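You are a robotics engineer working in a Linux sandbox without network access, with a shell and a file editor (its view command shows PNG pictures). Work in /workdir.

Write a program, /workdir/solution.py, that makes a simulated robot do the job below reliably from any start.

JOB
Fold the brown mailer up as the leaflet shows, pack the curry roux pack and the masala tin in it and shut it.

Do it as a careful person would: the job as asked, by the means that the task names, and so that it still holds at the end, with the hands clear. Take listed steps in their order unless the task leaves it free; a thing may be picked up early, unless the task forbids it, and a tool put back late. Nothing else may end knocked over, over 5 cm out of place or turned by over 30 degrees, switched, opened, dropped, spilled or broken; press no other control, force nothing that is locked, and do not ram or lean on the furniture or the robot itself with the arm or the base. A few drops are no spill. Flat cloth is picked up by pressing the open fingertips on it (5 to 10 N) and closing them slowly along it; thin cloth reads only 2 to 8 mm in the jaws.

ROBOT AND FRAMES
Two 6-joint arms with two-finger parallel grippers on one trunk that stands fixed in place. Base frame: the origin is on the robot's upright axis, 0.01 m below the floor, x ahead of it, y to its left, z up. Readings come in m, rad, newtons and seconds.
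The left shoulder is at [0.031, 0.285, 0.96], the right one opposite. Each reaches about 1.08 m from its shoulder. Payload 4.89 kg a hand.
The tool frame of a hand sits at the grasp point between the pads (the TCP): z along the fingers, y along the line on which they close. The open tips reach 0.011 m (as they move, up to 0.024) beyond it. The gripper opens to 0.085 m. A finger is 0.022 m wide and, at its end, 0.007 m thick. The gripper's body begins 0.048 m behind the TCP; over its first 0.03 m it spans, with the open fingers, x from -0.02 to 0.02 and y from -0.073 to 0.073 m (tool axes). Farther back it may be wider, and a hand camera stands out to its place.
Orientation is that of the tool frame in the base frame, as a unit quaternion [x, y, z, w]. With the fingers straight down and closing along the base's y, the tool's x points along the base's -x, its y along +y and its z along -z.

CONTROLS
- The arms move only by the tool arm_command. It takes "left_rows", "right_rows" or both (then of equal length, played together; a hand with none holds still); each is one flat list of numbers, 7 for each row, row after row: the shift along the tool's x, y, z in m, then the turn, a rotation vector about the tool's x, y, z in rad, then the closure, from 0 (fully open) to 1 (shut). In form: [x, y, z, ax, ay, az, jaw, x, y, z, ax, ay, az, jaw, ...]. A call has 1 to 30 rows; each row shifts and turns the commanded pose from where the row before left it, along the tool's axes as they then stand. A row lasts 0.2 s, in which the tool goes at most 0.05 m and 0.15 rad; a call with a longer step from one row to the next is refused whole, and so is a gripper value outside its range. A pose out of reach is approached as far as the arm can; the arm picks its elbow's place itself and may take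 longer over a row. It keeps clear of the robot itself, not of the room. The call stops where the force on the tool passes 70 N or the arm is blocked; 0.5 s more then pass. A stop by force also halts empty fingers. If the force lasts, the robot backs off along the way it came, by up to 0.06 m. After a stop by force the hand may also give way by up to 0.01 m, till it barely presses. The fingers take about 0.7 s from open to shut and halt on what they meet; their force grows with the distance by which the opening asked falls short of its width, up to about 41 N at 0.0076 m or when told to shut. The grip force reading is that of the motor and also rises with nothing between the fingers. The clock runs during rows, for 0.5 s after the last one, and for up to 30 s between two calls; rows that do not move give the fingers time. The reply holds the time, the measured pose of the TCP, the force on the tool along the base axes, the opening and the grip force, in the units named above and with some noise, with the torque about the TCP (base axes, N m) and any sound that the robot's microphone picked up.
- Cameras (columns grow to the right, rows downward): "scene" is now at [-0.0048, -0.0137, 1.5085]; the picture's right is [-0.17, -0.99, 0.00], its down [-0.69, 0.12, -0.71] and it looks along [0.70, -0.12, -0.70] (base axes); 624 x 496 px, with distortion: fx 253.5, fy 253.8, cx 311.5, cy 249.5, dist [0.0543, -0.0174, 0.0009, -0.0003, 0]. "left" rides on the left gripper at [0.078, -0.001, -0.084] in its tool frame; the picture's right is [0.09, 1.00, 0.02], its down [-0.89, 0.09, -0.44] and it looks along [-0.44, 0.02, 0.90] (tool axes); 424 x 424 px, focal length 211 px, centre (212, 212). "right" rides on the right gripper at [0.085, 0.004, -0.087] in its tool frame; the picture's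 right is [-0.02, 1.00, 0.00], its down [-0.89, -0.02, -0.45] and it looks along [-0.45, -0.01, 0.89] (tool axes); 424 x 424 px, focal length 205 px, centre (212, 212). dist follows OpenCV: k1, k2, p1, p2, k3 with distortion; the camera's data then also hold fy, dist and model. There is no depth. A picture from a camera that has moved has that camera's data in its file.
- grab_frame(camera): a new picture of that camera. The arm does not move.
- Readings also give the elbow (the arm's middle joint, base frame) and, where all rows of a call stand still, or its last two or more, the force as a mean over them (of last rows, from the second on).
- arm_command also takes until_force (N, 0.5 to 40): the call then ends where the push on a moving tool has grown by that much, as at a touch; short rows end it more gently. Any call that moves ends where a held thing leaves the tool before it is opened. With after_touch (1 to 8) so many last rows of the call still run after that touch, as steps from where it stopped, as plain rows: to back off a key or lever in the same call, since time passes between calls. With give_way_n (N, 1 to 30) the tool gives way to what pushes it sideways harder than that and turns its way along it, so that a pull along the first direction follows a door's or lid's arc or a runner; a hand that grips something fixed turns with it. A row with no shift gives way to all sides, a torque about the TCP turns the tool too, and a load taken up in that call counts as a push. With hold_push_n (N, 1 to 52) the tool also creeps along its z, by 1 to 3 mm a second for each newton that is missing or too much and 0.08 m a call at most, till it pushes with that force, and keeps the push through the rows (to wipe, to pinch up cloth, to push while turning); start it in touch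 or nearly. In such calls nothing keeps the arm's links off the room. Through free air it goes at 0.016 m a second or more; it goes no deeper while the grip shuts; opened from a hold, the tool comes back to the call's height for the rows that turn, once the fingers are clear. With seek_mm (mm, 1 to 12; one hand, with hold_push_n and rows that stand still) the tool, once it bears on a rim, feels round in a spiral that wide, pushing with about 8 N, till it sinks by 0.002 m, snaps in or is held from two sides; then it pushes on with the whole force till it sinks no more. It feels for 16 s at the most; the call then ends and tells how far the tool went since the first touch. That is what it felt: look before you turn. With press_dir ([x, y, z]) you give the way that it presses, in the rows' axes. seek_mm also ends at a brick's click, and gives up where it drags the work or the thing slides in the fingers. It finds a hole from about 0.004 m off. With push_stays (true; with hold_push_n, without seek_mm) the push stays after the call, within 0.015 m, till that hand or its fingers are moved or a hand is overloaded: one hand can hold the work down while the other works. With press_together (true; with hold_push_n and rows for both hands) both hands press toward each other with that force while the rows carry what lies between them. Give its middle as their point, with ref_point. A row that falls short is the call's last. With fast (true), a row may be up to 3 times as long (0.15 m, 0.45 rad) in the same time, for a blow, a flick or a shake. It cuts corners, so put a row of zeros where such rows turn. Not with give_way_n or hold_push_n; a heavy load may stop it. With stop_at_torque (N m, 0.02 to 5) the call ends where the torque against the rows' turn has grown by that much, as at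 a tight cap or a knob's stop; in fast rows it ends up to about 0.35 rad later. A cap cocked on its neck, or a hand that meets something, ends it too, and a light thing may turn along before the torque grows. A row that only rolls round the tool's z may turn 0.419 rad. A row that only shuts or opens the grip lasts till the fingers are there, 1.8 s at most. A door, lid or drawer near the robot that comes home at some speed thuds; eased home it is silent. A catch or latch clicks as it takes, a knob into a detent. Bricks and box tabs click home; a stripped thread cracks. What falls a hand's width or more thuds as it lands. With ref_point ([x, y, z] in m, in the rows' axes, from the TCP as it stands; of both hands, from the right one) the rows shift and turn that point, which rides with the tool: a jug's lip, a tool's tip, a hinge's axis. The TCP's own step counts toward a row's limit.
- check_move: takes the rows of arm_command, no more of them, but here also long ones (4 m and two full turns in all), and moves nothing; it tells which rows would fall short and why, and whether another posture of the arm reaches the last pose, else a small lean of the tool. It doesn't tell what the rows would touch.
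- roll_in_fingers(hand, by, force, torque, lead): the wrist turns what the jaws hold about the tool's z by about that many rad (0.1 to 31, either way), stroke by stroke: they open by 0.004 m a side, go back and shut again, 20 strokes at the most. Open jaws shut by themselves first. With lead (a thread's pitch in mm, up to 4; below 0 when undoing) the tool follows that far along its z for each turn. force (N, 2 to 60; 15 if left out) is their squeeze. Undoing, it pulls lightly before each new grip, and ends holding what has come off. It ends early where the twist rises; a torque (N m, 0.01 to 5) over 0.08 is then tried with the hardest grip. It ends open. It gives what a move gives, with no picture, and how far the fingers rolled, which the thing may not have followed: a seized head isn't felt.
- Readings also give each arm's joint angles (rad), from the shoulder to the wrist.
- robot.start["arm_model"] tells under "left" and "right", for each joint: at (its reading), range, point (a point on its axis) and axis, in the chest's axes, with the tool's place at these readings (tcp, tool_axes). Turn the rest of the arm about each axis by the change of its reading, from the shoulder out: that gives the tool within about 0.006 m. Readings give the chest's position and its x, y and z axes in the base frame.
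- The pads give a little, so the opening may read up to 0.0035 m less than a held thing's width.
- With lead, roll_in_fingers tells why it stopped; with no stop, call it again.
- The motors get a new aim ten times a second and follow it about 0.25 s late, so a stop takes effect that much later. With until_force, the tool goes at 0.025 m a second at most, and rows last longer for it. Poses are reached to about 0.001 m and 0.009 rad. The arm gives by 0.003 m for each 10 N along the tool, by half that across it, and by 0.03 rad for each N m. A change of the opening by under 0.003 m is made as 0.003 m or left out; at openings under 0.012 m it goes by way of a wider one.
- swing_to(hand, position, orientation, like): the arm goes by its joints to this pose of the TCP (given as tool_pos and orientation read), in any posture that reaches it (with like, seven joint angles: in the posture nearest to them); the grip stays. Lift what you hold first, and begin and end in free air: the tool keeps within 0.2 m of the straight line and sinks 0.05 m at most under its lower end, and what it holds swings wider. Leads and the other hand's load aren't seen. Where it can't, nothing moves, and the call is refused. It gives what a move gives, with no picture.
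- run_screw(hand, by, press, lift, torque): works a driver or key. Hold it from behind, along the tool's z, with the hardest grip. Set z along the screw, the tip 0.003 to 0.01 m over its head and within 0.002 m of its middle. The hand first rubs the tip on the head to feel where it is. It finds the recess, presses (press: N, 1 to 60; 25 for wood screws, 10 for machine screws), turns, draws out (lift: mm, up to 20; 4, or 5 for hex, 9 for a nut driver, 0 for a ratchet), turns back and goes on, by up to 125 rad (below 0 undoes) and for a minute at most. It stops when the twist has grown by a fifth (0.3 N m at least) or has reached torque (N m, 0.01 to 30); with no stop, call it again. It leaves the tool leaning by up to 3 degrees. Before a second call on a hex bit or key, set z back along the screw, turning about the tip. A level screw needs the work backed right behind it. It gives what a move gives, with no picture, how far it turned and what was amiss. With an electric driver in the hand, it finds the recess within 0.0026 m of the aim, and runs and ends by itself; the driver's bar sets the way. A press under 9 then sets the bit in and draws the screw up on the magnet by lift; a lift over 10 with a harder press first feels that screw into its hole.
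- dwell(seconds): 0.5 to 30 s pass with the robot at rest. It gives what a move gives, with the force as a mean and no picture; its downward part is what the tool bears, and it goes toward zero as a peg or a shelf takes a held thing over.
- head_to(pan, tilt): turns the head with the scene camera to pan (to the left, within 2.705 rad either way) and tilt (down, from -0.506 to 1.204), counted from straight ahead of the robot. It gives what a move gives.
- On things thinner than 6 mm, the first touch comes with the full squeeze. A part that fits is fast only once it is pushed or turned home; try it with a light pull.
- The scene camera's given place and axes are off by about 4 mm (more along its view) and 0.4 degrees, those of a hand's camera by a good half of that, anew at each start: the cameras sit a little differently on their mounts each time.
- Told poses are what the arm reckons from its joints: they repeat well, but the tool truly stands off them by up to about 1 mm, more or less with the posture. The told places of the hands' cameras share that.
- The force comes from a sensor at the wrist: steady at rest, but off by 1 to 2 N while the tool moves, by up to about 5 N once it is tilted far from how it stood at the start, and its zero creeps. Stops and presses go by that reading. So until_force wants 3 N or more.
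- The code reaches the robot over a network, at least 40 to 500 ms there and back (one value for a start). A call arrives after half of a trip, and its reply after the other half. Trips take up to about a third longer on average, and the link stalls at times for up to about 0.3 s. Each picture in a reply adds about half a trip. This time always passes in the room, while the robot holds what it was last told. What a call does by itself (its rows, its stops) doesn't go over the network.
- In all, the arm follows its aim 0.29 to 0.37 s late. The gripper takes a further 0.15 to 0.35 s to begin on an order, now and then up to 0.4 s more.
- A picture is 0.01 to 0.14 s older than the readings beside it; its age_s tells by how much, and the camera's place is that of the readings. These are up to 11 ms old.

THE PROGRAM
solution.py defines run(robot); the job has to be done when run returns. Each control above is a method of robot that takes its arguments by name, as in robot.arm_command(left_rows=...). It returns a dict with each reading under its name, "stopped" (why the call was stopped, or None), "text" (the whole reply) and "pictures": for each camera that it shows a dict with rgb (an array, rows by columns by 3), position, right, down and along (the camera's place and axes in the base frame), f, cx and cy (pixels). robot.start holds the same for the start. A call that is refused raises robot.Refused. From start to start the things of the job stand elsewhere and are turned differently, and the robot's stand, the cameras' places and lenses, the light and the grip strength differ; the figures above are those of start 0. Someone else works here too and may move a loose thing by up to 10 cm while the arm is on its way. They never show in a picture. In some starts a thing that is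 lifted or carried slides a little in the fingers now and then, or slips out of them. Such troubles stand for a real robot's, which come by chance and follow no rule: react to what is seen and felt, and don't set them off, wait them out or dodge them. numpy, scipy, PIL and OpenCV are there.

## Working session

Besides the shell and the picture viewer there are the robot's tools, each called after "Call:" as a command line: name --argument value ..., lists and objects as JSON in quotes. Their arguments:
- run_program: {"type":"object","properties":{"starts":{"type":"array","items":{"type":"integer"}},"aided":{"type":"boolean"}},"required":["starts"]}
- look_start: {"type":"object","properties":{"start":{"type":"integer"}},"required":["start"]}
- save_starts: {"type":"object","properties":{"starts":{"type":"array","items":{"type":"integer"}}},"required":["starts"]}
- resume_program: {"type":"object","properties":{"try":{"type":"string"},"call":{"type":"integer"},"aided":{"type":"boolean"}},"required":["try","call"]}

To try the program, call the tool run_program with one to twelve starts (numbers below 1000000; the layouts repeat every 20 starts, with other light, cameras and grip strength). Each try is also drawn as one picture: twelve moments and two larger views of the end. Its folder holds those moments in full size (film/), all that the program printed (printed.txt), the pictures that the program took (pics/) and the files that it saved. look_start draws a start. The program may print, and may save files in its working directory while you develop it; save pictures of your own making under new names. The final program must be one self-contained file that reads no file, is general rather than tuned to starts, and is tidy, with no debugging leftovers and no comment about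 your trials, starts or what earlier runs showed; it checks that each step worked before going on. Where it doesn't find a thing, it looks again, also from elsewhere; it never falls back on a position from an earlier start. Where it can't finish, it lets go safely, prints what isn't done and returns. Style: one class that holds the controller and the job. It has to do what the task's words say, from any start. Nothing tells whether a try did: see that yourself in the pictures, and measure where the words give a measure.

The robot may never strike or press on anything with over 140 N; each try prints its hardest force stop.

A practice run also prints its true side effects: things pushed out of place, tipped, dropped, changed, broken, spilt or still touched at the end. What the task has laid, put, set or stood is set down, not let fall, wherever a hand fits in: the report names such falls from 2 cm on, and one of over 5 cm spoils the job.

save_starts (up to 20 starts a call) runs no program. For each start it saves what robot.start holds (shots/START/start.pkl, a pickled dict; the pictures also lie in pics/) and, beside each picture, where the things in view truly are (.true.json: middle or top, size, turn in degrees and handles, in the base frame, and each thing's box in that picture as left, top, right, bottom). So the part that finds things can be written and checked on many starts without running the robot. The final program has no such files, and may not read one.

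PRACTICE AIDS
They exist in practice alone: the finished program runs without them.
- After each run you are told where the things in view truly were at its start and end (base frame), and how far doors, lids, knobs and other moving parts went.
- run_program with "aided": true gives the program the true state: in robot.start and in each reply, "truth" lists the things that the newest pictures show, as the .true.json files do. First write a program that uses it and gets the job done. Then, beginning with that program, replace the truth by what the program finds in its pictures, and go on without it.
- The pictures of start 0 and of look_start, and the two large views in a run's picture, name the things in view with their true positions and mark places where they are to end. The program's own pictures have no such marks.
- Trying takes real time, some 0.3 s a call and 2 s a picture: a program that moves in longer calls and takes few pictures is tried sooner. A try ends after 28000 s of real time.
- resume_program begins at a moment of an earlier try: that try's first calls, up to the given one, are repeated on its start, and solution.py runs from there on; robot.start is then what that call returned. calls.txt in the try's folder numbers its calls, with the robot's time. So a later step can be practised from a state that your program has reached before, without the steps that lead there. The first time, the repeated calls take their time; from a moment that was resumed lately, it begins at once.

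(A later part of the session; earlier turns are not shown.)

Call:
run_program --starts '[102,104,106,108,109,110,112,115,116,117]' --aided true

```text
start 102: the program ran to its end; ended at 1003 s after 392 calls; force stops 0; side effects: none; picture: runs/042_start102/film.png
truly, at the start (base frame, m): brown mailer middle [0.755, 0.059, 0.748], turned -122.0 degrees; curry roux pack middle [0.999, 0.502, 0.755], turned -46.0 degrees; brown mailer inside top [0.759, 0.057, 0.749], turned -122.0 degrees; masala tin middle [0.99, -0.172, 0.755], turned 115.0 degrees; brown mailer right inner wall middle [0.653, -0.106, 0.748], turned to -0.0 degrees (shut 90.0, open 0.0); brown mailer right wall top middle [0.671, -0.077, 0.748], turned to -0.0 degrees (shut 90.0, open 0.0); brown mailer right front ear middle [0.627, 0.006, 0.748], turned to -0.0 degrees (shut 90.0, open 0.0); brown mailer right outer wall middle [0.689, -0.047, 0.748], turned to -0.0 degrees (shut 90.0, open 0.0); brown mailer left front ear middle [0.746, 0.197, 0.748], turned to -0.0 degrees (shut 90.0, open 0.0); brown mailer right back ear middle [0.765, -0.08, 0.748], turned to 0.0 degrees (shut 90.0, open 0.0); brown mailer left inner wall middle [0.858, 0.223, 0.748], turned to -0.0 degrees (shut 90.0, open 0.0); brown mailer front wall middle [0.685, 0.102, 0.748], turned to 0.0 degrees (shut 90.0, open 0.0); brown mailer left wall top middle [0.84, 0.194, 0.748], turned to -0.0 degrees (shut 90.0, open 0.0); brown mailer right lid wing middle [0.839, -0.118, 0.748], turned to 0.0 degrees (shut 90.0, open 0.0); brown mailer left outer wall middle [0.822, 0.165, 0.748], turned to -0.0 degrees (shut 90.0, open 0.0); brown mailer back wall middle [0.826, 0.015, 0.748], turned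 to -0.0 degrees (shut 90.0, open 0.0)
truly, at the end (base frame, m): brown mailer left wall top middle [0.677, 0.089, 0.811], turned to 93.1 degrees (shut 90.0, open 0.0); brown mailer right wall top middle [0.691, -0.091, 0.811], turned to 93.3 degrees (shut 90.0, open 0.0); brown mailer left lid wing middle [0.679, 0.077, 0.786], turned to 99.9 degrees (shut 90.0, open 0.0); brown mailer right lid wing middle [0.691, -0.078, 0.786], turned to 101.3 degrees (shut 90.0, open 0.0); brown mailer left outer wall middle [0.677, 0.093, 0.78], turned to 89.6 degrees (shut 90.0, open 0.0); brown mailer left inner wall middle [0.677, 0.086, 0.78], turned to 86.3 degrees (shut 90.0, open 0.0); brown mailer right outer wall middle [0.691, -0.094, 0.78], turned to 89.6 degrees (shut 90.0, open 0.0); brown mailer right inner wall middle [0.69, -0.087, 0.78], turned to 86.0 degrees (shut 90.0, open 0.0); brown mailer lid middle [0.684, -0.001, 0.809], turned to 91.5 degrees (shut 90.0, open 0.0); brown mailer back wall middle [0.734, 0.003, 0.78], turned to 91.2 degrees (shut 90.0, open 0.0); brown mailer front wall middle [0.632, -0.005, 0.779], turned to 89.2 degrees (shut 90.0, open 0.0)
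truly, parts that move: brown mailer right inner wall turns from 90 (shut) to 0 (open) degrees: -0 at the start, -0 to 103 on the way, 86 at the end; brown mailer right wall top turns from 90 (shut) to 0 (open) degrees: -0 at the start, -0 to 98.6 on the way, 93.3 at the end; brown mailer right front ear turns from 90 (shut) to 0 (open) degrees: -0 at the start, -43.5 to 165.7 on the way, 89.5 at the end; brown mailer right outer wall turns from 90 (shut) to 0 (open) degrees: -0 at the start, -0 to 90.4 on the way, 89.6 at the end; brown mailer left front ear turns from 90 (shut) to 0 (open) degrees: -0 at the start, -43.5 to 167.6 on the way, 89.6 at the end; brown mailer right back ear turns from 90 (shut) to 0 (open) degrees: 0 at the start, -41.1 to 160.3 on the way, 90 at the end; brown mailer left inner wall turns from 90 (shut) to 0 (open) degrees: -0 at the start, -0 to 102.1 on the way, 86.3 at the end; brown mailer front wall turns from 90 (shut) to 0 (open) degrees: 0 at the start, 0 to 150.7 on the way, 89.2 at the end

start 104: the program ran to its end; ended at 1049 s after 401 calls; force stops 0; side effects: none; picture: runs/042_start104/film.png
truly, at the start (base frame, m): brown mailer middle [0.739, 0.112, 0.737], turned -76.0 degrees; curry roux pack middle [0.916, 0.383, 0.745], turned 176.0 degrees; brown mailer inside top [0.743, 0.113, 0.739], turned -76.0 degrees; masala tin middle [0.954, -0.196, 0.745], turned 101.0 degrees; brown mailer left inner wall middle [0.692, 0.3, 0.737], turned to -0.0 degrees (shut 90.0, open 0.0); brown mailer left wall top middle [0.7, 0.267, 0.737], turned to -0.0 degrees (shut 90.0, open 0.0); brown mailer left front ear middle [0.632, 0.201, 0.737], turned to -0.0 degrees (shut 90.0, open 0.0);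 brown mailer left outer wall middle [0.708, 0.233, 0.737], turned to -0.0 degrees (shut 90.0, open 0.0); brown mailer left back ear middle [0.791, 0.241, 0.737], turned to 0.0 degrees (shut 90.0, open 0.0); brown mailer right front ear middle [0.688, -0.017, 0.737], turned to -0.0 degrees (shut 90.0, open 0.0); brown mailer right inner wall middle [0.787, -0.076, 0.737], turned to -0.0 degrees (shut 90.0, open 0.0); brown mailer front wall middle [0.659, 0.092, 0.737], turned to 0.0 degrees (shut 90.0, open 0.0); brown mailer right wall top middle [0.779, -0.043, 0.737], turned to -0.0 degrees (shut 90.0, open 0.0); brown mailer left lid wing middle [0.873, 0.254, 0.737], turned to 0.0 degrees (shut 90.0, open 0.0); brown mailer right outer wall middle [0.77, -0.009, 0.737], turned to -0.0 degrees (shut 90.0, open 0.0); brown mailer back wall middle [0.82, 0.132, 0.737], turned to -0.0 degrees (shut 90.0, open 0.0)
truly, at the end (base frame, m): brown mailer right wall top middle [0.673, -0.09, 0.8], turned to 93.4 degrees (shut 90.0, open 0.0); brown mailer left wall top middle [0.658, 0.09, 0.8], turned to 93.5 degrees (shut 90.0, open 0.0); brown mailer right lid wing middle [0.674, -0.077, 0.775], turned to 100.4 degrees (shut 90.0, open 0.0); brown mailer left lid wing middle [0.66, 0.078, 0.775], turned to 100.3 degrees (shut 90.0, open 0.0); brown mailer right outer wall middle [0.674, -0.093, 0.769], turned to 89.6 degrees (shut 90.0, open 0.0); brown mailer right inner wall middle [0.673, -0.086, 0.769], turned to 85.9 degrees (shut 90.0, open 0.0); brown mailer left outer wall middle [0.657, 0.094, 0.769], turned to 89.6 degrees (shut 90.0, open 0.0); brown mailer left inner wall middle [0.658, 0.086, 0.769], turned to 85.9 degrees (shut 90.0, open 0.0); brown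 mailer lid middle [0.666, 0.0, 0.798], turned to 91.5 degrees (shut 90.0, open 0.0); brown mailer front wall middle [0.614, -0.004, 0.769], turned to 89.2 degrees (shut 90.0, open 0.0); brown mailer back wall middle [0.716, 0.005, 0.769], turned to 91.2 degrees (shut 90.0, open 0.0)
truly, parts that move: brown mailer left inner wall turns from 90 (shut) to 0 (open) degrees: -0 at the start, -0 to 103.5 on the way, 85.9 at the end; brown mailer left wall top turns from 90 (shut) to 0 (open) degrees: -0 at the start, -0 to 98.6 on the way, 93.5 at the end; brown mailer left front ear turns from 90 (shut) to 0 (open) degrees: -0 at the start, -39.7 to 167.4 on the way, 89.9 at the end; brown mailer left outer wall turns from 90 (shut) to 0 (open) degrees: -0 at the start, -0.1 to 90.5 on the way, 89.6 at the end; brown mailer left back ear turns from 90 (shut) to 0 (open) degrees: 0 at the start, -36.1 to 158.6 on the way, 90 at the end; brown mailer right front ear turns from 90 (shut) to 0 (open) degrees: -0 at the start, -39.7 to 165.4 on the way, 89.5 at the end; brown mailer right inner wall turns from 90 (shut) to 0 (open) degrees: -0 at the start, -0 to 102.2 on the way, 85.9 at the end; brown mailer front wall turns from 90 (shut) to 0 (open) degrees: 0 at the start, 0 to 149.7 on the way, 89.2 at the end

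start 106: the program ran to its end; ended at 1133 s after 449 calls; force stops 0; side effects: none; picture: runs/042_start106/film.png
truly, at the start (base frame, m): brown mailer middle [0.781, -0.068, 0.736], turned 97.0 degrees; curry roux pack middle [1.017, 0.334, 0.744], turned -8.0 degrees; brown mailer inside top [0.777, -0.068, 0.738], turned 97.0 degrees; masala tin middle [0.876, -0.341, 0.744], turned 128.0 degrees; brown mailer right inner wall middle [0.759, 0.125, 0.736], turned to -0.0 degrees (shut 90.0, open 0.0); brown mailer right wall top middle [0.763, 0.091, 0.736], turned to -0.0 degrees (shut 90.0, open 0.0); brown mailer right outer wall middle [0.767, 0.056, 0.736], turned to -0.0 degrees (shut 90.0, open 0.0); brown mailer right back ear middle [0.687, 0.035, 0.736], turned to 0.0 degrees (shut 90.0, open 0.0); brown mailer right front ear middle [0.849, 0.053, 0.736], turned to -0.0 degrees (shut 90.0, open 0.0); brown mailer right lid wing middle [0.606, 0.018, 0.736], turned to 0.0 degrees (shut 90.0, open 0.0); brown mailer back wall middle [0.699, -0.077, 0.736], turned to -0.0 degrees (shut 90.0, open 0.0)
truly, at the end (base frame, m): brown mailer left wall top middle [0.699, 0.09, 0.799], turned to 92.9 degrees (shut 90.0, open 0.0); brown mailer right wall top middle [0.716, -0.089, 0.799], turned to 93.3 degrees (shut 90.0, open 0.0); brown mailer left lid wing middle [0.702, 0.078, 0.774], turned to 100.6 degrees (shut 90.0, open 0.0); brown mailer right lid wing middle [0.716, -0.077, 0.774], turned to 100.6 degrees (shut 90.0, open 0.0); brown mailer left outer wall middle [0.699, 0.094, 0.768], turned to 89.6 degrees (shut 90.0, open 0.0); brown mailer left inner wall middle [0.699, 0.086, 0.768], turned to 86.4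 degrees (shut 90.0, open 0.0); brown mailer right outer wall middle [0.716, -0.093, 0.768], turned to 89.6 degrees (shut 90.0, open 0.0); brown mailer right inner wall middle [0.716, -0.086, 0.768], turned to 86.0 degrees (shut 90.0, open 0.0); brown mailer lid middle [0.708, 0.0, 0.797], turned to 91.5 degrees (shut 90.0, open 0.0); brown mailer front wall middle [0.656, -0.005, 0.768], turned to 89.2 degrees (shut 90.0, open 0.0); brown mailer back wall middle [0.758, 0.005, 0.768], turned to 91.2 degrees (shut 90.0, open 0.0)
truly, parts that move: brown mailer right inner wall turns from 90 (shut) to 0 (open) degrees: -0 at the start, -0 to 102.6 on the way, 86 at the end; brown mailer right wall top turns from 90 (shut) to 0 (open) degrees: -0 at the start, -0 to 98.5 on the way, 93.3 at the end; brown mailer right outer wall turns from 90 (shut) to 0 (open) degrees: -0 at the start, -1.3 to 90.5 on the way, 89.6 at the end; brown mailer right back ear turns from 90 (shut) to 0 (open) degrees: 0 at the start, -42.7 to 160.8 on the way, 90 at the end; brown mailer right front ear turns from 90 (shut) to 0 (open) degrees: -0 at the start, -41.5 to 167.1 on the way, 89.5 at the end; brown mailer right lid wing turns from 90 (shut) to 0 (open) degrees: 0 at the start, 0 to 168.4 on the way, 100.6 at the end; brown mailer back wall turns from 90 (shut) to 0 (open) degrees: -0 at the start, -0 to 151.7 on the way, 91.2 at the end; brown mailer left outer wall turns from 90 (shut) to 0 (open) degrees: -0 at the start, -0.1 to 90.7 on the way, 89.6 at the end

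start 108: the program ran to its end; ended at 1039 s after 434 calls; force stops 0; side effects: none; picture: runs/042_start108/film.png
truly, at the start (base frame, m): brown mailer middle [0.828, 0.026, 0.748], turned 61.0 degrees; curry roux pack middle [0.794, 0.403, 0.755], turned 96.0 degrees; brown mailer inside top [0.825, 0.028, 0.749], turned 61.0 degrees; masala tin middle [0.975, -0.15, 0.756], turned 89.0 degrees; brown mailer left inner wall middle [0.734, -0.144, 0.748], turned to -0.0 degrees (shut 90.0, open 0.0); brown mailer left wall top middle [0.75, -0.114, 0.748], turned to -0.0 degrees (shut 90.0, open 0.0); brown mailer left outer wall middle [0.767, -0.084, 0.748], turned to -0.0 degrees (shut 90.0, open 0.0); brown mailer left back ear middle [0.702, -0.033, 0.748], turned to 0.0 degrees (shut 90.0, open 0.0); brown mailer left front ear middle [0.845, -0.112, 0.748], turned to -0.0 degrees (shut 90.0, open 0.0); brown mailer left lid wing middle [0.634, 0.014, 0.748], turned to 0.0 degrees (shut 90.0, open 0.0); brown mailer right lid wing middle [0.736, 0.197, 0.748], turned to 0.0 degrees (shut 90.0, open 0.0); brown mailer tuck flap middle [0.617, 0.144, 0.748], turned to -0.0 degrees (shut 90.0, open 0.0); brown mailer right back ear middle [0.812, 0.164, 0.748], turned to 0.0 degrees (shut 90.0, open 0.0); brown mailer lid middle [0.685, 0.106, 0.748], turned to -0.0 degrees (shut 90.0, open 0.0); brown mailer back wall middle [0.756, 0.066, 0.748], turned to -0.0 degrees (shut 90.0, open 0.0); brown mailer front wall middle [0.9, -0.015, 0.748], turned to 0.0 degrees (shut 90.0, open 0.0)
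truly, at the end (base frame, m): brown mailer left wall top middle [0.652, 0.089, 0.81], turned to 92.9 degrees (shut 90.0, open 0.0); brown mailer right wall top middle [0.67, -0.09, 0.81], turned to 93.4 degrees (shut 90.0, open 0.0); brown mailer left lid wing middle [0.655, 0.077, 0.786], turned to 100.4 degrees (shut 90.0, open 0.0); brown mailer right lid wing middle [0.67, -0.078, 0.786], turned to 100.5 degrees (shut 90.0, open 0.0); brown mailer left outer wall middle [0.652, 0.093, 0.779], turned to 89.6 degrees (shut 90.0, open 0.0); brown mailer right outer wall middle [0.67, -0.093, 0.779], turned to 89.6 degrees (shut 90.0, open 0.0); brown mailer left inner wall middle [0.653, 0.086, 0.78], turned to 86.5 degrees (shut 90.0, open 0.0); brown mailer right inner wall middle [0.669, -0.086, 0.78], turned to 85.9 degrees (shut 90.0, open 0.0); brown mailer lid middle [0.661, 0.0, 0.808], turned to 91.5 degrees (shut 90.0, open 0.0); brown mailer front wall middle [0.609, -0.005, 0.779], turned to 89.2 degrees (shut 90.0, open 0.0); brown mailer back wall middle [0.712, 0.005, 0.779], turned to 91.2 degrees (shut 90.0, open 0.0)
truly, parts that move: brown mailer left inner wall turns from 90 (shut) to 0 (open) degrees: -0 at the start, -0.1 to 103.8 on the way, 86.5 at the end; brown mailer left wall top turns from 90 (shut) to 0 (open) degrees: -0 at the start, -0 to 98.6 on the way, 92.9 at the end; brown mailer left outer wall turns from 90 (shut) to 0 (open) degrees: -0 at the start, -0.1 to 90.6 on the way, 89.6 at the end; brown mailer left back ear turns from 90 (shut) to 0 (open) degrees: 0 at the start, -36.7 to 160.7 on the way, 90 at the end; brown mailer left front ear turns from 90 (shut) to 0 (open) degrees: -0 at the start, -39.2 to 166.7 on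 the way, 90 at the end; brown mailer left lid wing turns from 90 (shut) to 0 (open) degrees: 0 at the start, 0 to 168.1 on the way, 100.4 at the end; brown mailer right lid wing turns from 90 (shut) to 0 (open) degrees: 0 at the start, 0 to 168.2 on the way, 100.5 at the end; brown mailer tuck flap turns from 90 (shut) to 0 (open) degrees: -0 at the start, -1 to 115.3 on the way, 88.1 at the end

start 109: the program ran to its end; ended at 926 s after 383 calls; force stops 0; side effects: none; picture: runs/042_start109/film.png
truly, at the start (base frame, m): brown mailer middle [0.706, 0.019, 0.732], turned -89.0 degrees; curry roux pack middle [0.927, 0.271, 0.74], turned -180.0 degrees; brown mailer inside top [0.71, 0.019, 0.733], turned -89.0 degrees; masala tin middle [0.865, -0.228, 0.739], turned 95.0 degrees; brown mailer right front ear middle [0.626, -0.094, 0.732], turned to -0.0 degrees (shut 90.0, open 0.0); brown mailer right inner wall middle [0.708, -0.175, 0.732], turned to -0.0 degrees (shut 90.0, open 0.0); brown mailer right wall top middle [0.708, -0.141, 0.732], turned to -0.0 degrees (shut 90.0, open 0.0); brown mailer right outer wall middle [0.707, -0.106, 0.732], turned to -0.0 degrees (shut 90.0, open 0.0); brown mailer front wall middle [0.623, 0.018, 0.732], turned to -0.0 degrees (shut 90.0, open 0.0); brown mailer right back ear middle [0.789, -0.092, 0.732], turned to 0.0 degrees (shut 90.0, open 0.0); brown mailer left inner wall middle [0.704, 0.213, 0.732], turned to -0.0 degrees (shut 90.0, open 0.0); brown mailer back wall middle [0.789, 0.02, 0.732], turned to -0.0 degrees (shut 90.0, open 0.0); brown mailer left wall top middle [0.704, 0.179, 0.732], turned to -0.0 degrees (shut 90.0, open 0.0); brown mailer right lid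 wing middle [0.871, -0.084, 0.732], turned to 0.0 degrees (shut 90.0, open 0.0); brown mailer left front ear middle [0.623, 0.131, 0.732], turned to -0.0 degrees (shut 90.0, open 0.0); brown mailer left outer wall middle [0.705, 0.144, 0.732], turned to -0.0 degrees (shut 90.0, open 0.0)
truly, at the end (base frame, m): brown mailer right wall top middle [0.698, -0.089, 0.795], turned to 93.5 degrees (shut 90.0, open 0.0); brown mailer left wall top middle [0.688, 0.091, 0.795], turned to 93.0 degrees (shut 90.0, open 0.0); brown mailer right lid wing middle [0.699, -0.076, 0.77], turned to 100.8 degrees (shut 90.0, open 0.0); brown mailer left lid wing middle [0.69, 0.079, 0.77], turned to 100.1 degrees (shut 90.0, open 0.0); brown mailer right outer wall middle [0.698, -0.092, 0.764], turned to 89.6 degrees (shut 90.0, open 0.0); brown mailer left outer wall middle [0.688, 0.094, 0.764], turned to 89.6 degrees (shut 90.0, open 0.0); brown mailer right inner wall middle [0.698, -0.085, 0.764], turned to 85.8 degrees (shut 90.0, open 0.0); brown mailer left inner wall middle [0.688, 0.087, 0.764], turned to 86.4 degrees (shut 90.0, open 0.0); brown mailer lid middle [0.694, 0.001, 0.793], turned to 91.5 degrees (shut 90.0, open 0.0); brown mailer front wall middle [0.641, -0.002, 0.763], turned to 89.2 degrees (shut 90.0, open 0.0); brown mailer back wall middle [0.744, 0.004, 0.764], turned to 91.2 degrees (shut 90.0, open 0.0)
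truly, parts that move: brown mailer right front ear turns from 90 (shut) to 0 (open) degrees: -0 at the start, -35.3 to 167.8 on the way, 89.5 at the end; brown mailer right inner wall turns from 90 (shut) to 0 (open) degrees: -0 at the start, -0 to 103.2 on the way, 85.8 at the end; brown mailer right wall top turns from 90 (shut) to 0 (open) degrees: -0 at the start, -0 to 98.6 on the way, 93.5 at the end; brown mailer right outer wall turns from 90 (shut) to 0 (open) degrees: -0 at the start, -0 to 90.4 on the way, 89.6 at the end; brown mailer front wall turns from 90 (shut) to 0 (open) degrees: -0 at the start, -0 to 148.7 on the way, 89.2 at the end; brown mailer right back ear turns from 90 (shut) to 0 (open) degrees: 0 at the start, -35.4 to 156.4 on the way, 89.9 at the end; brown mailer left inner wall turns from 90 (shut) to 0 (open) degrees: -0 at the start, -0 to 103.3 on the way, 86.4 at the end; brown mailer back wall turns from 90 (shut) to 0 (open) degrees: -0 at the start, -0 to 149.9 on the way, 91.2 at the end

start 110: the program ran to its end; ended at 1032 s after 405 calls; force stops 0; side effects: none; picture: runs/042_start110/film.png
truly, at the start (base frame, m): brown mailer middle [0.75, 0.082, 0.748], turned -139.0 degrees; curry roux pack middle [1.009, 0.272, 0.755], turned 23.0 degrees; brown mailer inside top [0.753, 0.079, 0.75], turned -139.0 degrees; masala tin middle [0.765, -0.271, 0.756], turned 120.0 degrees; brown mailer left front ear middle [0.781, 0.218, 0.748], turned to -0.0 degrees (shut 90.0, open 0.0); brown mailer right lid wing middle [0.78, -0.111, 0.748], turned to 0.0 degrees (shut 90.0, open 0.0); brown mailer front wall middle [0.696, 0.144, 0.748], turned to 0.0 degrees (shut 90.0, open 0.0); brown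 mailer right inner wall middle [0.605, -0.046, 0.748], turned to -0.0 degrees (shut 90.0, open 0.0); brown mailer right back ear middle [0.719, -0.053, 0.748], turned to 0.0 degrees (shut 90.0, open 0.0); brown mailer right wall top middle [0.63, -0.023, 0.748], turned to -0.0 degrees (shut 90.0, open 0.0); brown mailer left outer wall middle [0.844, 0.164, 0.748], turned to -0.0 degrees (shut 90.0, open 0.0); brown mailer left wall top middle [0.871, 0.187, 0.748], turned to -0.0 degrees (shut 90.0, open 0.0); brown mailer left inner wall middle [0.896, 0.21, 0.748], turned to -0.0 degrees (shut 90.0, open 0.0); brown mailer right outer wall middle [0.656, 0.0, 0.748], turned to -0.0 degrees (shut 90.0, open 0.0); brown mailer right front ear middle [0.612, 0.069, 0.748], turned to -0.0 degrees (shut 90.0, open 0.0)
truly, at the end (base frame, m): brown mailer right wall top middle [0.692, -0.089, 0.811], turned to 93.3 degrees (shut 90.0, open 0.0); brown mailer left wall top middle [0.677, 0.091, 0.811], turned to 93.0 degrees (shut 90.0, open 0.0); brown mailer right lid wing middle [0.693, -0.076, 0.786], turned to 100.2 degrees (shut 90.0, open 0.0); brown mailer left lid wing middle [0.68, 0.079, 0.786], turned to 100.4 degrees (shut 90.0, open 0.0); brown mailer right outer wall middle [0.693, -0.092, 0.78], turned to 89.6 degrees (shut 90.0, open 0.0); brown mailer left outer wall middle [0.677, 0.094, 0.78], turned to 89.6 degrees (shut 90.0, open 0.0); brown mailer right inner wall middle [0.692, -0.085, 0.78], turned to 86.0 degrees (shut 90.0, open 0.0); brown mailer left inner wall middle [0.677, 0.087, 0.78], turned to 86.3 degrees (shut 90.0, open 0.0); brown mailer lid middle [0.685, 0.001, 0.809], turned to 91.5 degrees (shut 90.0, open 0.0); brown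 mailer front wall middle [0.633, -0.003, 0.78], turned to 89.2 degrees (shut 90.0, open 0.0); brown mailer back wall middle [0.735, 0.006, 0.78], turned to 91.2 degrees (shut 90.0, open 0.0)
truly, parts that move: brown mailer left front ear turns from 90 (shut) to 0 (open) degrees: -0 at the start, -38.2 to 167.9 on the way, 89.7 at the end; brown mailer right lid wing turns from 90 (shut) to 0 (open) degrees: 0 at the start, 0 to 167.7 on the way, 100.2 at the end; brown mailer front wall turns from 90 (shut) to 0 (open) degrees: 0 at the start, 0 to 149.4 on the way, 89.2 at the end; brown mailer right inner wall turns from 90 (shut) to 0 (open) degrees: -0 at the start, -0 to 105 on the way, 86 at the end; brown mailer right back ear turns from 90 (shut) to 0 (open) degrees: 0 at the start, -37.8 to 159.1 on the way, 90 at the end; brown mailer right wall top turns from 90 (shut) to 0 (open) degrees: -0 at the start, -0 to 98.6 on the way, 93.3 at the end; brown mailer left outer wall turns from 90 (shut) to 0 (open) degrees: -0 at the start, -0.1 to 90.7 on the way, 89.6 at the end; brown mailer left wall top turns from 90 (shut) to 0 (open) degrees: -0 at the start, -0 to 98.5 on the way, 93 at the end

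start 112: the program ran to its end; ended at 1056 s after 427 calls; force stops 0; side effects: none; picture: runs/042_start112/film.png
truly, at the start (base frame, m): brown mailer middle [0.75, -0.112, 0.75], turned -112.0 degrees; curry roux pack middle [0.937, 0.183, 0.758], turned -55.0 degrees; brown mailer inside top [0.754, -0.113, 0.751], turned -112.0 degrees; masala tin middle [0.982, -0.372, 0.758], turned 161.0 degrees; brown mailer right inner wall middle [0.677, -0.291, 0.75], turned to -0.0 degrees (shut 90.0, open 0.0); brown mailer right wall top middle [0.69, -0.26, 0.75], turned to -0.0 degrees (shut 90.0, open 0.0); brown mailer right back ear middle [0.783, -0.247, 0.75], turned to 0.0 degrees (shut 90.0, open 0.0); brown mailer right outer wall middle [0.703, -0.227, 0.75], turned to -0.0 degrees (shut 90.0, open 0.0); brown mailer right lid wing middle [0.863, -0.271, 0.75], turned to 0.0 degrees (shut 90.0, open 0.0); brown mailer right front ear middle [0.632, -0.185, 0.75], turned to -0.0 degrees (shut 90.0, open 0.0); brown mailer back wall middle [0.827, -0.143, 0.75], turned to -0.0 degrees (shut 90.0, open 0.0); brown mailer lid middle [0.902, -0.174, 0.75], turned to -0.0 degrees (shut 90.0, open 0.0); brown mailer front wall middle [0.673, -0.08, 0.75], turned to 0.0 degrees (shut 90.0, open 0.0); brown mailer tuck flap middle [0.974, -0.203, 0.75], turned to -0.0 degrees (shut 90.0, open 0.0); brown mailer left back ear middle [0.868, -0.038, 0.75], turned to 0.0 degrees (shut 90.0, open 0.0); brown mailer left lid wing middle [0.942, -0.076, 0.75], turned to 0.0 degrees (shut 90.0, open 0.0)
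truly, at the end (base frame, m): brown mailer right wall top middle [0.672, -0.089, 0.813], turned to 93.3 degrees (shut 90.0, open 0.0); brown mailer left wall top middle [0.659, 0.09, 0.813], turned to 92.6 degrees (shut 90.0, open 0.0); brown mailer right lid wing middle [0.673, -0.077, 0.788], turned to 100.7 degrees (shut 90.0, open 0.0); brown mailer left lid wing middle [0.661, 0.078, 0.788], turned to 99.9 degrees (shut 90.0, open 0.0); brown mailer right outer wall middle [0.672, -0.093, 0.782], turned to 89.6 degrees (shut 90.0, open 0.0); brown mailer left outer wall middle [0.659, 0.094, 0.782], turned to 89.6 degrees (shut 90.0, open 0.0); brown mailer right inner wall middle [0.672, -0.086, 0.782], turned to 86.0 degrees (shut 90.0, open 0.0); brown mailer left inner wall middle [0.659, 0.087, 0.782], turned to 86.7 degrees (shut 90.0, open 0.0); brown mailer lid middle [0.666, 0.001, 0.81], turned to 91.5 degrees (shut 90.0, open 0.0); brown mailer front wall middle [0.614, -0.003, 0.781], turned to 89.2 degrees (shut 90.0, open 0.0); brown mailer back wall middle [0.716, 0.004, 0.781], turned to 91.2 degrees (shut 90.0, open 0.0)
truly, parts that move: brown mailer right inner wall turns from 90 (shut) to 0 (open) degrees: -0 at the start, -0 to 103.8 on the way, 86 at the end; brown mailer right wall top turns from 90 (shut) to 0 (open) degrees: -0 at the start, -0 to 98.5 on the way, 93.3 at the end; brown mailer right back ear turns from 90 (shut) to 0 (open) degrees: 0 at the start, -33.9 to 160.8 on the way, 90 at the end; brown mailer right outer wall turns from 90 (shut) to 0 (open) degrees: -0 at the start, -0 to 90.4 on the way, 89.6 at the end; brown mailer right lid wing turns from 90 (shut) to 0 (open) degrees: 0 at the start, 0 to 168.5 on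 the way, 100.7 at the end; brown mailer right front ear turns from 90 (shut) to 0 (open) degrees: -0 at the start, -40.4 to 164.7 on the way, 89.4 at the end; brown mailer back wall turns from 90 (shut) to 0 (open) degrees: -0 at the start, -0 to 149.6 on the way, 91.2 at the end; brown mailer lid turns from 90 (shut) to 0 (open) degrees: -0 at the start, -18.4 to 91.5 on the way, 91.5 at the end

start 115: the program ran to its end; ended at 377 s after 176 calls; force stops 0; side effects: none; picture: runs/042_start115/film.png
truly, at the start (base frame, m): brown mailer middle [0.788, -0.212, 0.737], turned -125.0 degrees; curry roux pack middle [0.905, 0.076, 0.744], turned 31.0 degrees; brown mailer inside top [0.791, -0.215, 0.738], turned -125.0 degrees; masala tin middle [0.832, -0.446, 0.744], turned 39.0 degrees; brown mailer right inner wall middle [0.678, -0.372, 0.737], turned to -0.0 degrees (shut 90.0, open 0.0); brown mailer right wall top middle [0.697, -0.344, 0.737], turned to -0.0 degrees (shut 90.0, open 0.0); brown mailer right outer wall middle [0.717, -0.315, 0.737], turned to -0.0 degrees (shut 90.0, open 0.0); brown mailer right front ear middle [0.657, -0.259, 0.737], turned to -0.0 degrees (shut 90.0, open 0.0); brown mailer right back ear middle [0.791, -0.351, 0.737], turned to 0.0 degrees (shut 90.0, open 0.0); brown mailer right lid wing middle [0.864, -0.392, 0.737], turned to 0.0 degrees (shut 90.0, open 0.0); brown mailer left front ear middle [0.785, -0.073, 0.737], turned to -0.0 degrees (shut 90.0, open 0.0)
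truly, at the end (base frame, m): brown mailer middle [0.679, -0.001, 0.737], turned -96.0 degrees; curry roux pack middle [0.908, 0.295, 0.744], turned 30.0 degrees; brown mailer inside top [0.683, -0.002, 0.738], turned -96.0 degrees; masala tin middle [0.832, -0.446, 0.744], turned 39.0 degrees; brown mailer left front ear middle [0.629, 0.114, 0.767], turned to -29.0 degrees (shut 90.0, open 0.0); brown mailer right front ear middle [0.606, -0.104, 0.767], turned to -29.0 degrees (shut 90.0, open 0.0); brown mailer right back ear middle [0.748, -0.122, 0.737], turned to 0.1 degrees (shut 90.0, open 0.0); brown mailer left outer wall middle [0.692, 0.123, 0.737], turned to 0.0 degrees (shut 90.0, open 0.0); brown mailer left wall top middle [0.696, 0.158, 0.737], turned to -0.0 degrees (shut 90.0, open 0.0); brown mailer left back ear middle [0.772, 0.102, 0.737], turned to 0.1 degrees (shut 90.0, open 0.0); brown mailer left inner wall middle [0.699, 0.192, 0.737], turned to 0.0 degrees (shut 90.0, open 0.0); brown mailer right outer wall middle [0.666, -0.126, 0.737], turned to 0.0 degrees (shut 90.0, open 0.0); brown mailer right wall top middle [0.662, -0.16, 0.737], turned to -0.0 degrees (shut 90.0, open 0.0); brown mailer front wall middle [0.629, 0.004, 0.768], turned to 91.7 degrees (shut 90.0, open 0.0); brown mailer right inner wall middle [0.659, -0.194, 0.737], turned to -0.0 degrees (shut 90.0, open 0.0); brown mailer right lid wing middle [0.831, -0.123, 0.737], turned to 0.0 degrees (shut 90.0, open 0.0)
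truly, parts that move: brown mailer right inner wall turns from 90 (shut) to 0 (open) degrees: -0 at the start, -0 to -0 on the way, -0 at the end; brown mailer right wall top turns from 90 (shut) to 0 (open) degrees: -0 at the start, -0 to -0 on the way, -0 at the end; brown mailer right outer wall turns from 90 (shut) to 0 (open) degrees: -0 at the start, -0 to 0.1 on the way, 0 at the end; brown mailer right front ear turns from 90 (shut) to 0 (open) degrees: -0 at the start, -52.7 to -0 on the way, -29 at the end; brown mailer right back ear turns from 90 (shut) to 0 (open) degrees: 0 at the start, 0 to 0.1 on the way, 0.1 at the end; brown mailer right lid wing turns from 90 (shut) to 0 (open) degrees: 0 at the start, 0 to 0 on the way, 0 at the end; brown mailer left front ear turns from 90 (shut) to 0 (open) degrees: -0 at the start, -52.7 to -0 on the way, -29 at the end; brown mailer left outer wall turns from 90 (shut) to 0 (open) degrees: -0 at the start, -0 to 0.1 on the way, 0 at the end
Trouble with the front wall: the crease front stands at 33 degrees.
Trouble with the front wall: the crease front stands at 32 degrees.
Trouble with the front wall: the crease front stands at 32 degrees.
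Trouble with the front wall: the crease front stands at 32 degrees.
Not done: the front wall, the back wall, the first two ears, the other two ears, the first side, the second side, packing the curry roux pack, packing the masala tin, the lid's first wing, the lid's second wing, the tuck flap, the lid's crease, shutting the lid

start 116: the program ran to its end; ended at 956 s after 385 calls; force stops 1, the hardest at 70 N; side effects: none; picture: runs/042_start116/film.png
truly, at the start (base frame, m): brown mailer middle [0.758, -0.045, 0.738], turned -72.0 degrees; curry roux pack middle [0.959, 0.316, 0.745], turned 80.0 degrees; brown mailer inside top [0.762, -0.044, 0.739], turned -72.0 degrees; masala tin middle [0.871, -0.299, 0.745], turned -79.0 degrees; brown mailer left inner wall middle [0.698, 0.139, 0.738], turned to -0.0 degrees (shut 90.0, open 0.0); brown mailer left wall top middle [0.709, 0.107, 0.738], turned to -0.0 degrees (shut 90.0, open 0.0); brown mailer left outer wall middle [0.719, 0.074, 0.738], turned to -0.0 degrees (shut 90.0, open 0.0); brown mailer left back ear middle [0.801, 0.087, 0.738], turned to 0.0 degrees (shut 90.0, open 0.0); brown mailer left front ear middle [0.646, 0.037, 0.738], turned to -0.0 degrees (shut 90.0, open 0.0); brown mailer left lid wing middle [0.882, 0.105, 0.738], turned to 0.0 degrees (shut 90.0, open 0.0); brown mailer back wall middle [0.837, -0.02, 0.738], turned to -0.0 degrees (shut 90.0, open 0.0); brown mailer front wall middle [0.679, -0.07, 0.738], turned to 0.0 degrees (shut 90.0, open 0.0); brown mailer right front ear middle [0.715, -0.177, 0.738], turned to -0.0 degrees (shut 90.0, open 0.0); brown mailer lid middle [0.914, 0.005, 0.738], turned to -0.0 degrees (shut 90.0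, open 0.0); brown mailer right inner wall middle [0.817, -0.229, 0.738], turned to -0.0 degrees (shut 90.0, open 0.0); brown mailer right wall top middle [0.807, -0.197, 0.738], turned to -0.0 degrees (shut 90.0, open 0.0)
truly, at the end (base frame, m): brown mailer right wall top middle [0.668, -0.086, 0.8], turned to 93.9 degrees (shut 90.0, open 0.0); brown mailer left wall top middle [0.654, 0.094, 0.8], turned to 93.3 degrees (shut 90.0, open 0.0); brown mailer right lid wing middle [0.668, -0.073, 0.776], turned to 100.2 degrees (shut 90.0, open 0.0); brown mailer left lid wing middle [0.657, 0.082, 0.776], turned to 100.2 degrees (shut 90.0, open 0.0); brown mailer right outer wall middle [0.668, -0.089, 0.769], turned to 89.6 degrees (shut 90.0, open 0.0); brown mailer left outer wall middle [0.654, 0.098, 0.769], turned to 89.6 degrees (shut 90.0, open 0.0); brown mailer right inner wall middle [0.667, -0.082, 0.769], turned to 85.5 degrees (shut 90.0, open 0.0); brown mailer left inner wall middle [0.655, 0.091, 0.77], turned to 86.0 degrees (shut 90.0, open 0.0); brown mailer lid middle [0.661, 0.004, 0.798], turned to 91.5 degrees (shut 90.0, open 0.0); brown mailer front wall middle [0.609, 0.001, 0.769], turned to 89.2 degrees (shut 90.0, open 0.0); brown mailer back wall middle [0.712, 0.008, 0.769], turned to 91.2 degrees (shut 90.0, open 0.0)
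truly, parts that move: brown mailer left inner wall turns from 90 (shut) to 0 (open) degrees: -0 at the start, -0 to 102.3 on the way, 86 at the end; brown mailer left wall top turns from 90 (shut) to 0 (open) degrees: -0 at the start, -0 to 98.6 on the way, 93.3 at the end; brown mailer left outer wall turns from 90 (shut) to 0 (open) degrees: -0 at the start, -0.1 to 90.7 on the way, 89.6 at the end; brown mailer left back ear turns from 90 (shut) to 0 (open) degrees: 0 at the start, -30.1 to 159.1 on the way, 89.9 at the end; brown mailer left front ear turns from 90 (shut) to 0 (open) degrees: -0 at the start, -36.4 to 167.8 on the way, 90 at the end; brown mailer left lid wing turns from 90 (shut) to 0 (open) degrees: 0 at the start, 0 to 167.8 on the way, 100.2 at the end; brown mailer back wall turns from 90 (shut) to 0 (open) degrees: -0 at the start, -0 to 148.7 on the way, 91.2 at the end; brown mailer front wall turns from 90 (shut) to 0 (open) degrees: 0 at the start, 0 to 148.9 on the way, 89.2 at the end
Trouble with packing the curry roux pack: a move was stopped: stopped in row 3 (right hand): the force on the tool passed its limit at 70 N (the readings are from after the stop); the commanded pose is now the measured one.

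start 117: the program ran to its end; ended at 1067 s after 451 calls; force stops 0; side effects: none; picture: runs/042_start117/film.png
truly, at the start (base frame, m): brown mailer middle [0.859, 0.063, 0.749], turned 86.0 degrees; curry roux pack middle [1.03, 0.409, 0.756], turned 180.0 degrees; brown mailer inside top [0.855, 0.063, 0.75], turned 86.0 degrees; masala tin middle [0.954, -0.317, 0.757], turned 0.0 degrees; brown mailer right lid wing middle [0.703, 0.18, 0.749], turned to 0.0 degrees (shut 90.0, open 0.0); brown mailer right inner wall middle [0.873, 0.256, 0.749], turned to -0.0 degrees (shut 90.0, open 0.0); brown mailer right back ear middle [0.786, 0.181, 0.749], turned to 0.0 degrees (shut 90.0, open 0.0); brown mailer right wall top middle [0.871, 0.222, 0.749], turned to -0.0 degrees (shut 90.0, open 0.0); brown mailer right outer wall middle [0.868, 0.188, 0.749], turned to -0.0 degrees (shut 90.0, open 0.0); brown mailer left lid wing middle [0.688, -0.03, 0.749], turned to 0.0 degrees (shut 90.0, open 0.0); brown mailer lid middle [0.695, 0.075, 0.749], turned to -0.0 degrees (shut 90.0, open 0.0); brown mailer tuck flap middle [0.618, 0.081, 0.749], turned to -0.0 degrees (shut 90.0, open 0.0); brown mailer right front ear middle [0.949, 0.169, 0.749], turned to -0.0 degrees (shut 90.0, open 0.0); brown mailer back wall middle [0.776, 0.069, 0.749], turned to -0.0 degrees (shut 90.0, open 0.0); brown mailer left back ear middle [0.77, -0.043, 0.749], turned to 0.0 degrees (shut 90.0, open 0.0)
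truly, at the end (base frame, m): brown mailer left wall top middle [0.761, 0.089, 0.812], turned to 93.3 degrees (shut 90.0, open 0.0); brown mailer right wall top middle [0.771, -0.091, 0.812], turned to 93.2 degrees (shut 90.0, open 0.0); brown mailer left lid wing middle [0.763, 0.077, 0.787], turned to 100.1 degrees (shut 90.0, open 0.0); brown mailer right lid wing middle [0.772, -0.079, 0.787], turned to 100.5 degrees (shut 90.0, open 0.0); brown mailer left outer wall middle [0.761, 0.092, 0.781], turned to 89.6 degrees (shut 90.0, open 0.0); brown mailer left inner wall middle [0.761, 0.085, 0.781], turned to 86.1 degrees (shut 90.0, open 0.0); brown mailer right outer wall middle [0.772, -0.095, 0.781], turned to 89.6 degrees (shut 90.0, open 0.0); brown mailer right inner wall middle [0.771, -0.088, 0.781], turned to 86.1 degrees (shut 90.0, open 0.0); brown mailer lid middle [0.767, -0.001, 0.809], turned to 91.5 degrees (shut 90.0, open 0.0); brown mailer back wall middle [0.817, 0.002, 0.78], turned to 91.2 degrees (shut 90.0, open 0.0); brown mailer front wall middle [0.714, -0.004, 0.78], turned to 89.2 degrees (shut 90.0, open 0.0)
truly, parts that move: brown mailer right lid wing turns from 90 (shut) to 0 (open) degrees: 0 at the start, 0 to 168.2 on the way, 100.5 at the end; brown mailer right inner wall turns from 90 (shut) to 0 (open) degrees: -0 at the start, -0 to 101.1 on the way, 86.1 at the end; brown mailer right back ear turns from 90 (shut) to 0 (open) degrees: 0 at the start, -38.6 to 159.2 on the way, 90 at the end; brown mailer right wall top turns from 90 (shut) to 0 (open) degrees: -0 at the start, -0 to 98.6 on the way, 93.2 at the end; brown mailer right outer wall turns from 90 (shut) to 0 (open) degrees: -0 at the start, -0 to 90.4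 on the way, 89.6 at the end; brown mailer left lid wing turns from 90 (shut) to 0 (open) degrees: 0 at the start, 0 to 167.6 on the way, 100.1 at the end; brown mailer lid turns from 90 (shut) to 0 (open) degrees: -0 at the start, -17.6 to 91.5 on the way, 91.5 at the end; brown mailer tuck flap turns from 90 (shut) to 0 (open) degrees: -0 at the start, -1.1 to 115.3 on the way, 88.1 at the end
```

```bash
cd /workdir && cp -r dev bak/v5 2>/dev/null; python3 dev/r.py 042 | cut -c1-900; grep -h SINK runs/042*/log.txt | sort | uniq -c | head -20; cat runs/042_start115/log.txt | cut -c1-140 | sed -E 's/ +/ /g'
```

```text
042_start102 |mailer@0 #1 n565 err [2.1 -0.6 -0.1] 0.1 |left@42 |right@50 |wall@56 F=90/90 |wall@156 B=91/90 |ears@252 B=74/74 rfe=104/99 rbe=93/77 |ears@325 lfe=97/100 lbe=93/81 |side@397 click@473.6 B=91/91 LO=90/90 |side@492 click@570.1 RO=90/90 |pack@588 rfe=90/89 packed curry [-1 -5 12] 0 |tin@695 packed masal [0 2 30] 0 |wing@771 rw=102/102 |wing@817 lw=100/100 |flap@862 tuck=50/57 |crease@905 lid=56/51 |lid@944 #35 n467 err [0.9 -2.2 -0.1] 0.0 lid=88/92 tuck=81/88
042_start104 |mailer@0 |left@42 |right@51 |wall@58 F=89/89 |wall@190 B=90/89 |ears@290 B=72/72 rfe=105/99 rbe=93/76 |ears@365 lfe=105/100 lbe=92/76 |side@441 click@520.2 B=90/90 LO=89/90 |side@539 click@618.4 RO=90/90 |pack@636 packed curry [2 -8 12] 0 |tin@731 packed masal [0 -0 29] 0 |wing@813 rw=100/101 |wing@860 lw=103/100 |flap@906 tuck=49/57 |crease@950 lid=58/50 |lid@990 lid=105/92 tuck=83/88
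042_start106 |mailer@0 |left@43 |right@50 |wall@56 F=89/90 |wall@292 B=91/91 |ears@388 B=77/77 rfe=106/100 rbe=91/96 |ears@461 lfe=99/101 lbe=99/88 |side@534 click@608.4 B=91/91 LO=90/90 |side@626 click@702.8 RO=90/90 |pack@720 packed curry [-0 -8 12] 0 |tin@827 packed masal [-0 1 30] 0 |wing@888 rw=101/101 |wing@932 lw=104/101 |flap@979 tuck=61/56 |crease@1021 lid=50/51 |lid@1062 gain lid=87/92 tuck=78/88
042_start108 |mailer@0 |left@39 |right@46 |wall@51 F=89/89 |wall@243 B=90/90 |ears@334 B=75/75 rfe=105/100 rbe=91/83 |ears@403 lfe=96/99 lbe=91/77 |side@475 click@546.4 B=90/90 LO=90/90 |side@563 click@635.8 RO=90/90 |pack@654 packed curry [0 -6 12] 0 |tin@744 packed masal [1 0 31] 0 |wing@819 rw=102/101 |wing@863 lw=103/101 |flap@908 tuck=48/57 |crease@948 lid=54/50 |lid@985 lid=87/92 tuck=79/88
042_start109 |mailer@0 |left@40 |right@47 |wall@66 F=89/89 |wall@135 gain B=90/89 |ears@238 B=74/74 rfe=104/100 rbe=92/88 |ears@310 lfe=102/101 lbe=92/83 |side@382 click@455.6 B=90/90 LO=90/90 |side@472 click@548.2 RO=90/90 |pack@565 rfe=90/89 packed curry [1 -6 12] 0 |tin@650 packed masal [-0 -1 31] 0 |wing@705 rw=101/101 |wing@749 lw=103/100 |flap@793 tuck=49/57 |crease@834 lid=55/51 |lid@872 lid=87/92 tuck=79/88
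042_start110 |mailer@0 #1 n438 err [3.8 2.3 -1.1] 0.3 |left@41 |right@48 |wall@69 F=89/89 |wall@176 gain F=83/83 B=90/90 |ears@284 B=73/72 rfe=105/100 rbe=91/77 |ears@356 lfe=107/100 lbe=92/78 |side@431 click@505.8 F=89/89 B=91/90 LO=90/90 |side@524 click@601.2 RO=90/90 |pack@619 rfe=90/89 packed curry [2 -7 12] 0 |tin@728 packed masal [-1 2 30] 0 |wing@786 rw=100/100 |wing@832 lw=104/101 |flap@879 tuck=61/57 |crease@923 lid=50/51 |lid@962 gain lid=87/92 tuck=78/88
042_start112 |mailer@0 |left@43 |right@68 |wall@72 F=89/90 |wall@198 gain B=89/89 |ears@306 B=70/70 rfe=102/98 rbe=90/78 |ears@378 lfe=98/99 lbe=90/79 |side@452 click@526.8 B=90/89 LO=90/90 |side@544 click@619.1 RO=90/90 |pack@637 rfe=90/89 packed curry [-2 -6 12] 0 |tin@742 packed masal [-0 1 30] 0 |wing@817 rw=102/101 |wing@862 lw=103/100 |flap@906 tuck=49/58 |crease@950 lid=55/50 |lid@989 gain lid=121/92 tuck=76/88
042_start115 |mailer@0 |left@38 |right@76 |wall@79 F=33/89 TROUBLE 204.2 Trouble('the crease front stands at 33 degrees') |wall@210 F=32/91 TROUBLE 259.1 Trouble('the crease front stands at 32 degrees') |wall@266 F=32/91 TROUBLE 315.4 Trouble('the crease front stands at 32 degrees') |wall@322 F=32/92 TROUBLE 373.3 Trouble('the crease front stands at 32 degrees')
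042_start116 |mailer@0 |left@39 |right@45 |wall@50 F=89/89 |wall@145 B=89/88 |ears@238 B=72/71 rfe=101/99 rbe=92/78 |ears@309 lfe=99/100 lbe=94/95 |side@381 click@457.4 B=89/89 LO=90/90 |side@474 click@549.2 RO=89/90 |pack@567 TROUBLE 655.5 Trouble('a move was stopped: stopped in row 3 (right hand): the force on the tool passed its limit at 70 N (the read thud, thud@664.3 |pack@665 packed curry [-1 -0 12] 0 |tin@665 packed masal [-0 0 30] 0 |wing@723 #28 n451 err [0.1 -3.8 0.2] -0.2 rw=102/100 |wing@766 #30 n450 err [-0.6 -2.8 0.2] -0.0 lw=104/100 |flap@810 tuck=60/57 |crease@851 #33 n379 err [-0.4 -2.4 0.2] 0.1 lid=51/51 |lid@889 gain #35 n417 err [-0.2 -3 0.2] -0.0 lid=101/92 tuck=81/88
042_start117 |mailer@0 #1 n415 err [-2.2 2.1 0.3] 0.0 |left@38 |right@45 |wall@49 F=89/90 |wall@266 B=90/90 |ears@358 B=77/77 rfe=124/101 rbe=92/83 |ears@429 lfe=99/100 lbe=92/78 |side@499 click@569.6 B=91/90 LO=89/90 |side@586 click@657.5 RO=94/90 |pack@674 #21 n335 err [4.6 -2.6 0.3] 0.2 #27 n372 err [4.9 -0.4 0.3] -0.1 packed curry [-0 -3 12] 0 |tin@776 #33 n374 err [4.3 -0.8 0.3] 0.1 packed masal [0 2 30] 0 |wing@841 #34 n365 err [2.7 -1.3 0.3] 0.1 rw=104/101 |wing@884 lw=105/100 |flap@926 tuck=53/57 |crease@968 lid=53/51 |lid@1005 gain #39 n352 err [2.7 -1.4 0.3] -0.2 #40 n326 err [2.3 -1.8 0.3] -0.2 lid=88/92 tuck=77/88
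 == finding the mailer 0.0 maxF 0
 [21.2] 1 loc 628 d [-1. -0.] 0 err [ 1.2 1.3 -0.5] 0.2
 [38.0] 2 loc 629 d [-1. -0.] 0 err [-1.6 -0.4 -0.5] -0.1
 == making room on the left 38.0 maxF 2
 [38.0] 3 curry sl 2 [ 2. -0.] 118 58 at [905. 76. 744.] 0
 [44.6] 4 curry l 1 [2. 1.] 118 59 at [905. 76. 744.] 0
 [56.6] 5 curry sl 3 [2. 1.] 116 58 at [906. 222. 744.] 0
 [59.7] 6 curry l 1 [1. 1.] 118 59 at [906. 222. 744.] 0
 [72.5] 7 curry sl 3 [1. 0.] 117 58 at [908. 295. 744.] 0
 [75.6] 8 curry l 1 [1. 0.] 118 59 at [908. 295. 744.] 0
 == making room on the right 75.6 maxF 1
 [75.6] 9 masal sr 1 [-13. 3.] 65 56 at [ 832. -446. 744.] 0
 [79.3] 10 masal r 1 [-1. -1.] 63 62 at [ 832. -446. 744.] 0
 == the front wall 79.3 maxF 2
 [98.8] 11 loc 615 d [-1. 9.] -4 err [-1.1 -0.4 -0.5] -0.2
 [121.7] 12 loc 644 d [-4. 10.] -4 err [-0.9 -0.4 -0.5] -0.4
 [128.3] 13 gain 122
 [154.1] 14 loc 630 d [ -7. -14.] -6 err [-1.2 0. -0.5] -0.2
 [204.2] 15 loc 509 d [-1. 2.] -1 err [-1.3 0.1 -0.5] -0.3 F=33/89 lfe=-18/-20 rfe=-18/-20
 TROUBLE 204.2 Trouble('the crease front stands at 33 degrees')
 [209.9] 16 loc 508 d [ 0. -0.] 0 err [-1.2 0.1 -0.5] -0.3
 == the front wall 209.9 maxF 17
 [259.1] 17 loc 514 d [-0. 1.] 0 err [-1.3 0.2 -0.5] -0.4 F=32/91 lfe=-18/-27 rfe=-18/-27
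 TROUBLE 259.1 Trouble('the crease front stands at 32 degrees')
 [265.5] 18 loc 510 d [ 0. -0.] 0 err [-1.2 0.1 -0.5] -0.3
 == the front wall 265.5 maxF 14
 [315.4] 19 loc 513 d [-0. 1.] 0 err [-1.2 0.3 -0.5] -0.3 F=32/91
 TROUBLE 315.4 Trouble('the crease front stands at 32 degrees')
 [321.7] 20 loc 515 d [-0. -0.] 0 err [-1.3 0. -0.5] -0.3
 == the front wall 321.7 maxF 11
 [373.3] 21 loc 513 d [-0. 1.] 0 err [-1.2 -0.2 -0.5] -0.4 F=32/92
 TROUBLE 373.3 Trouble('the crease front stands at 32 degrees')
```

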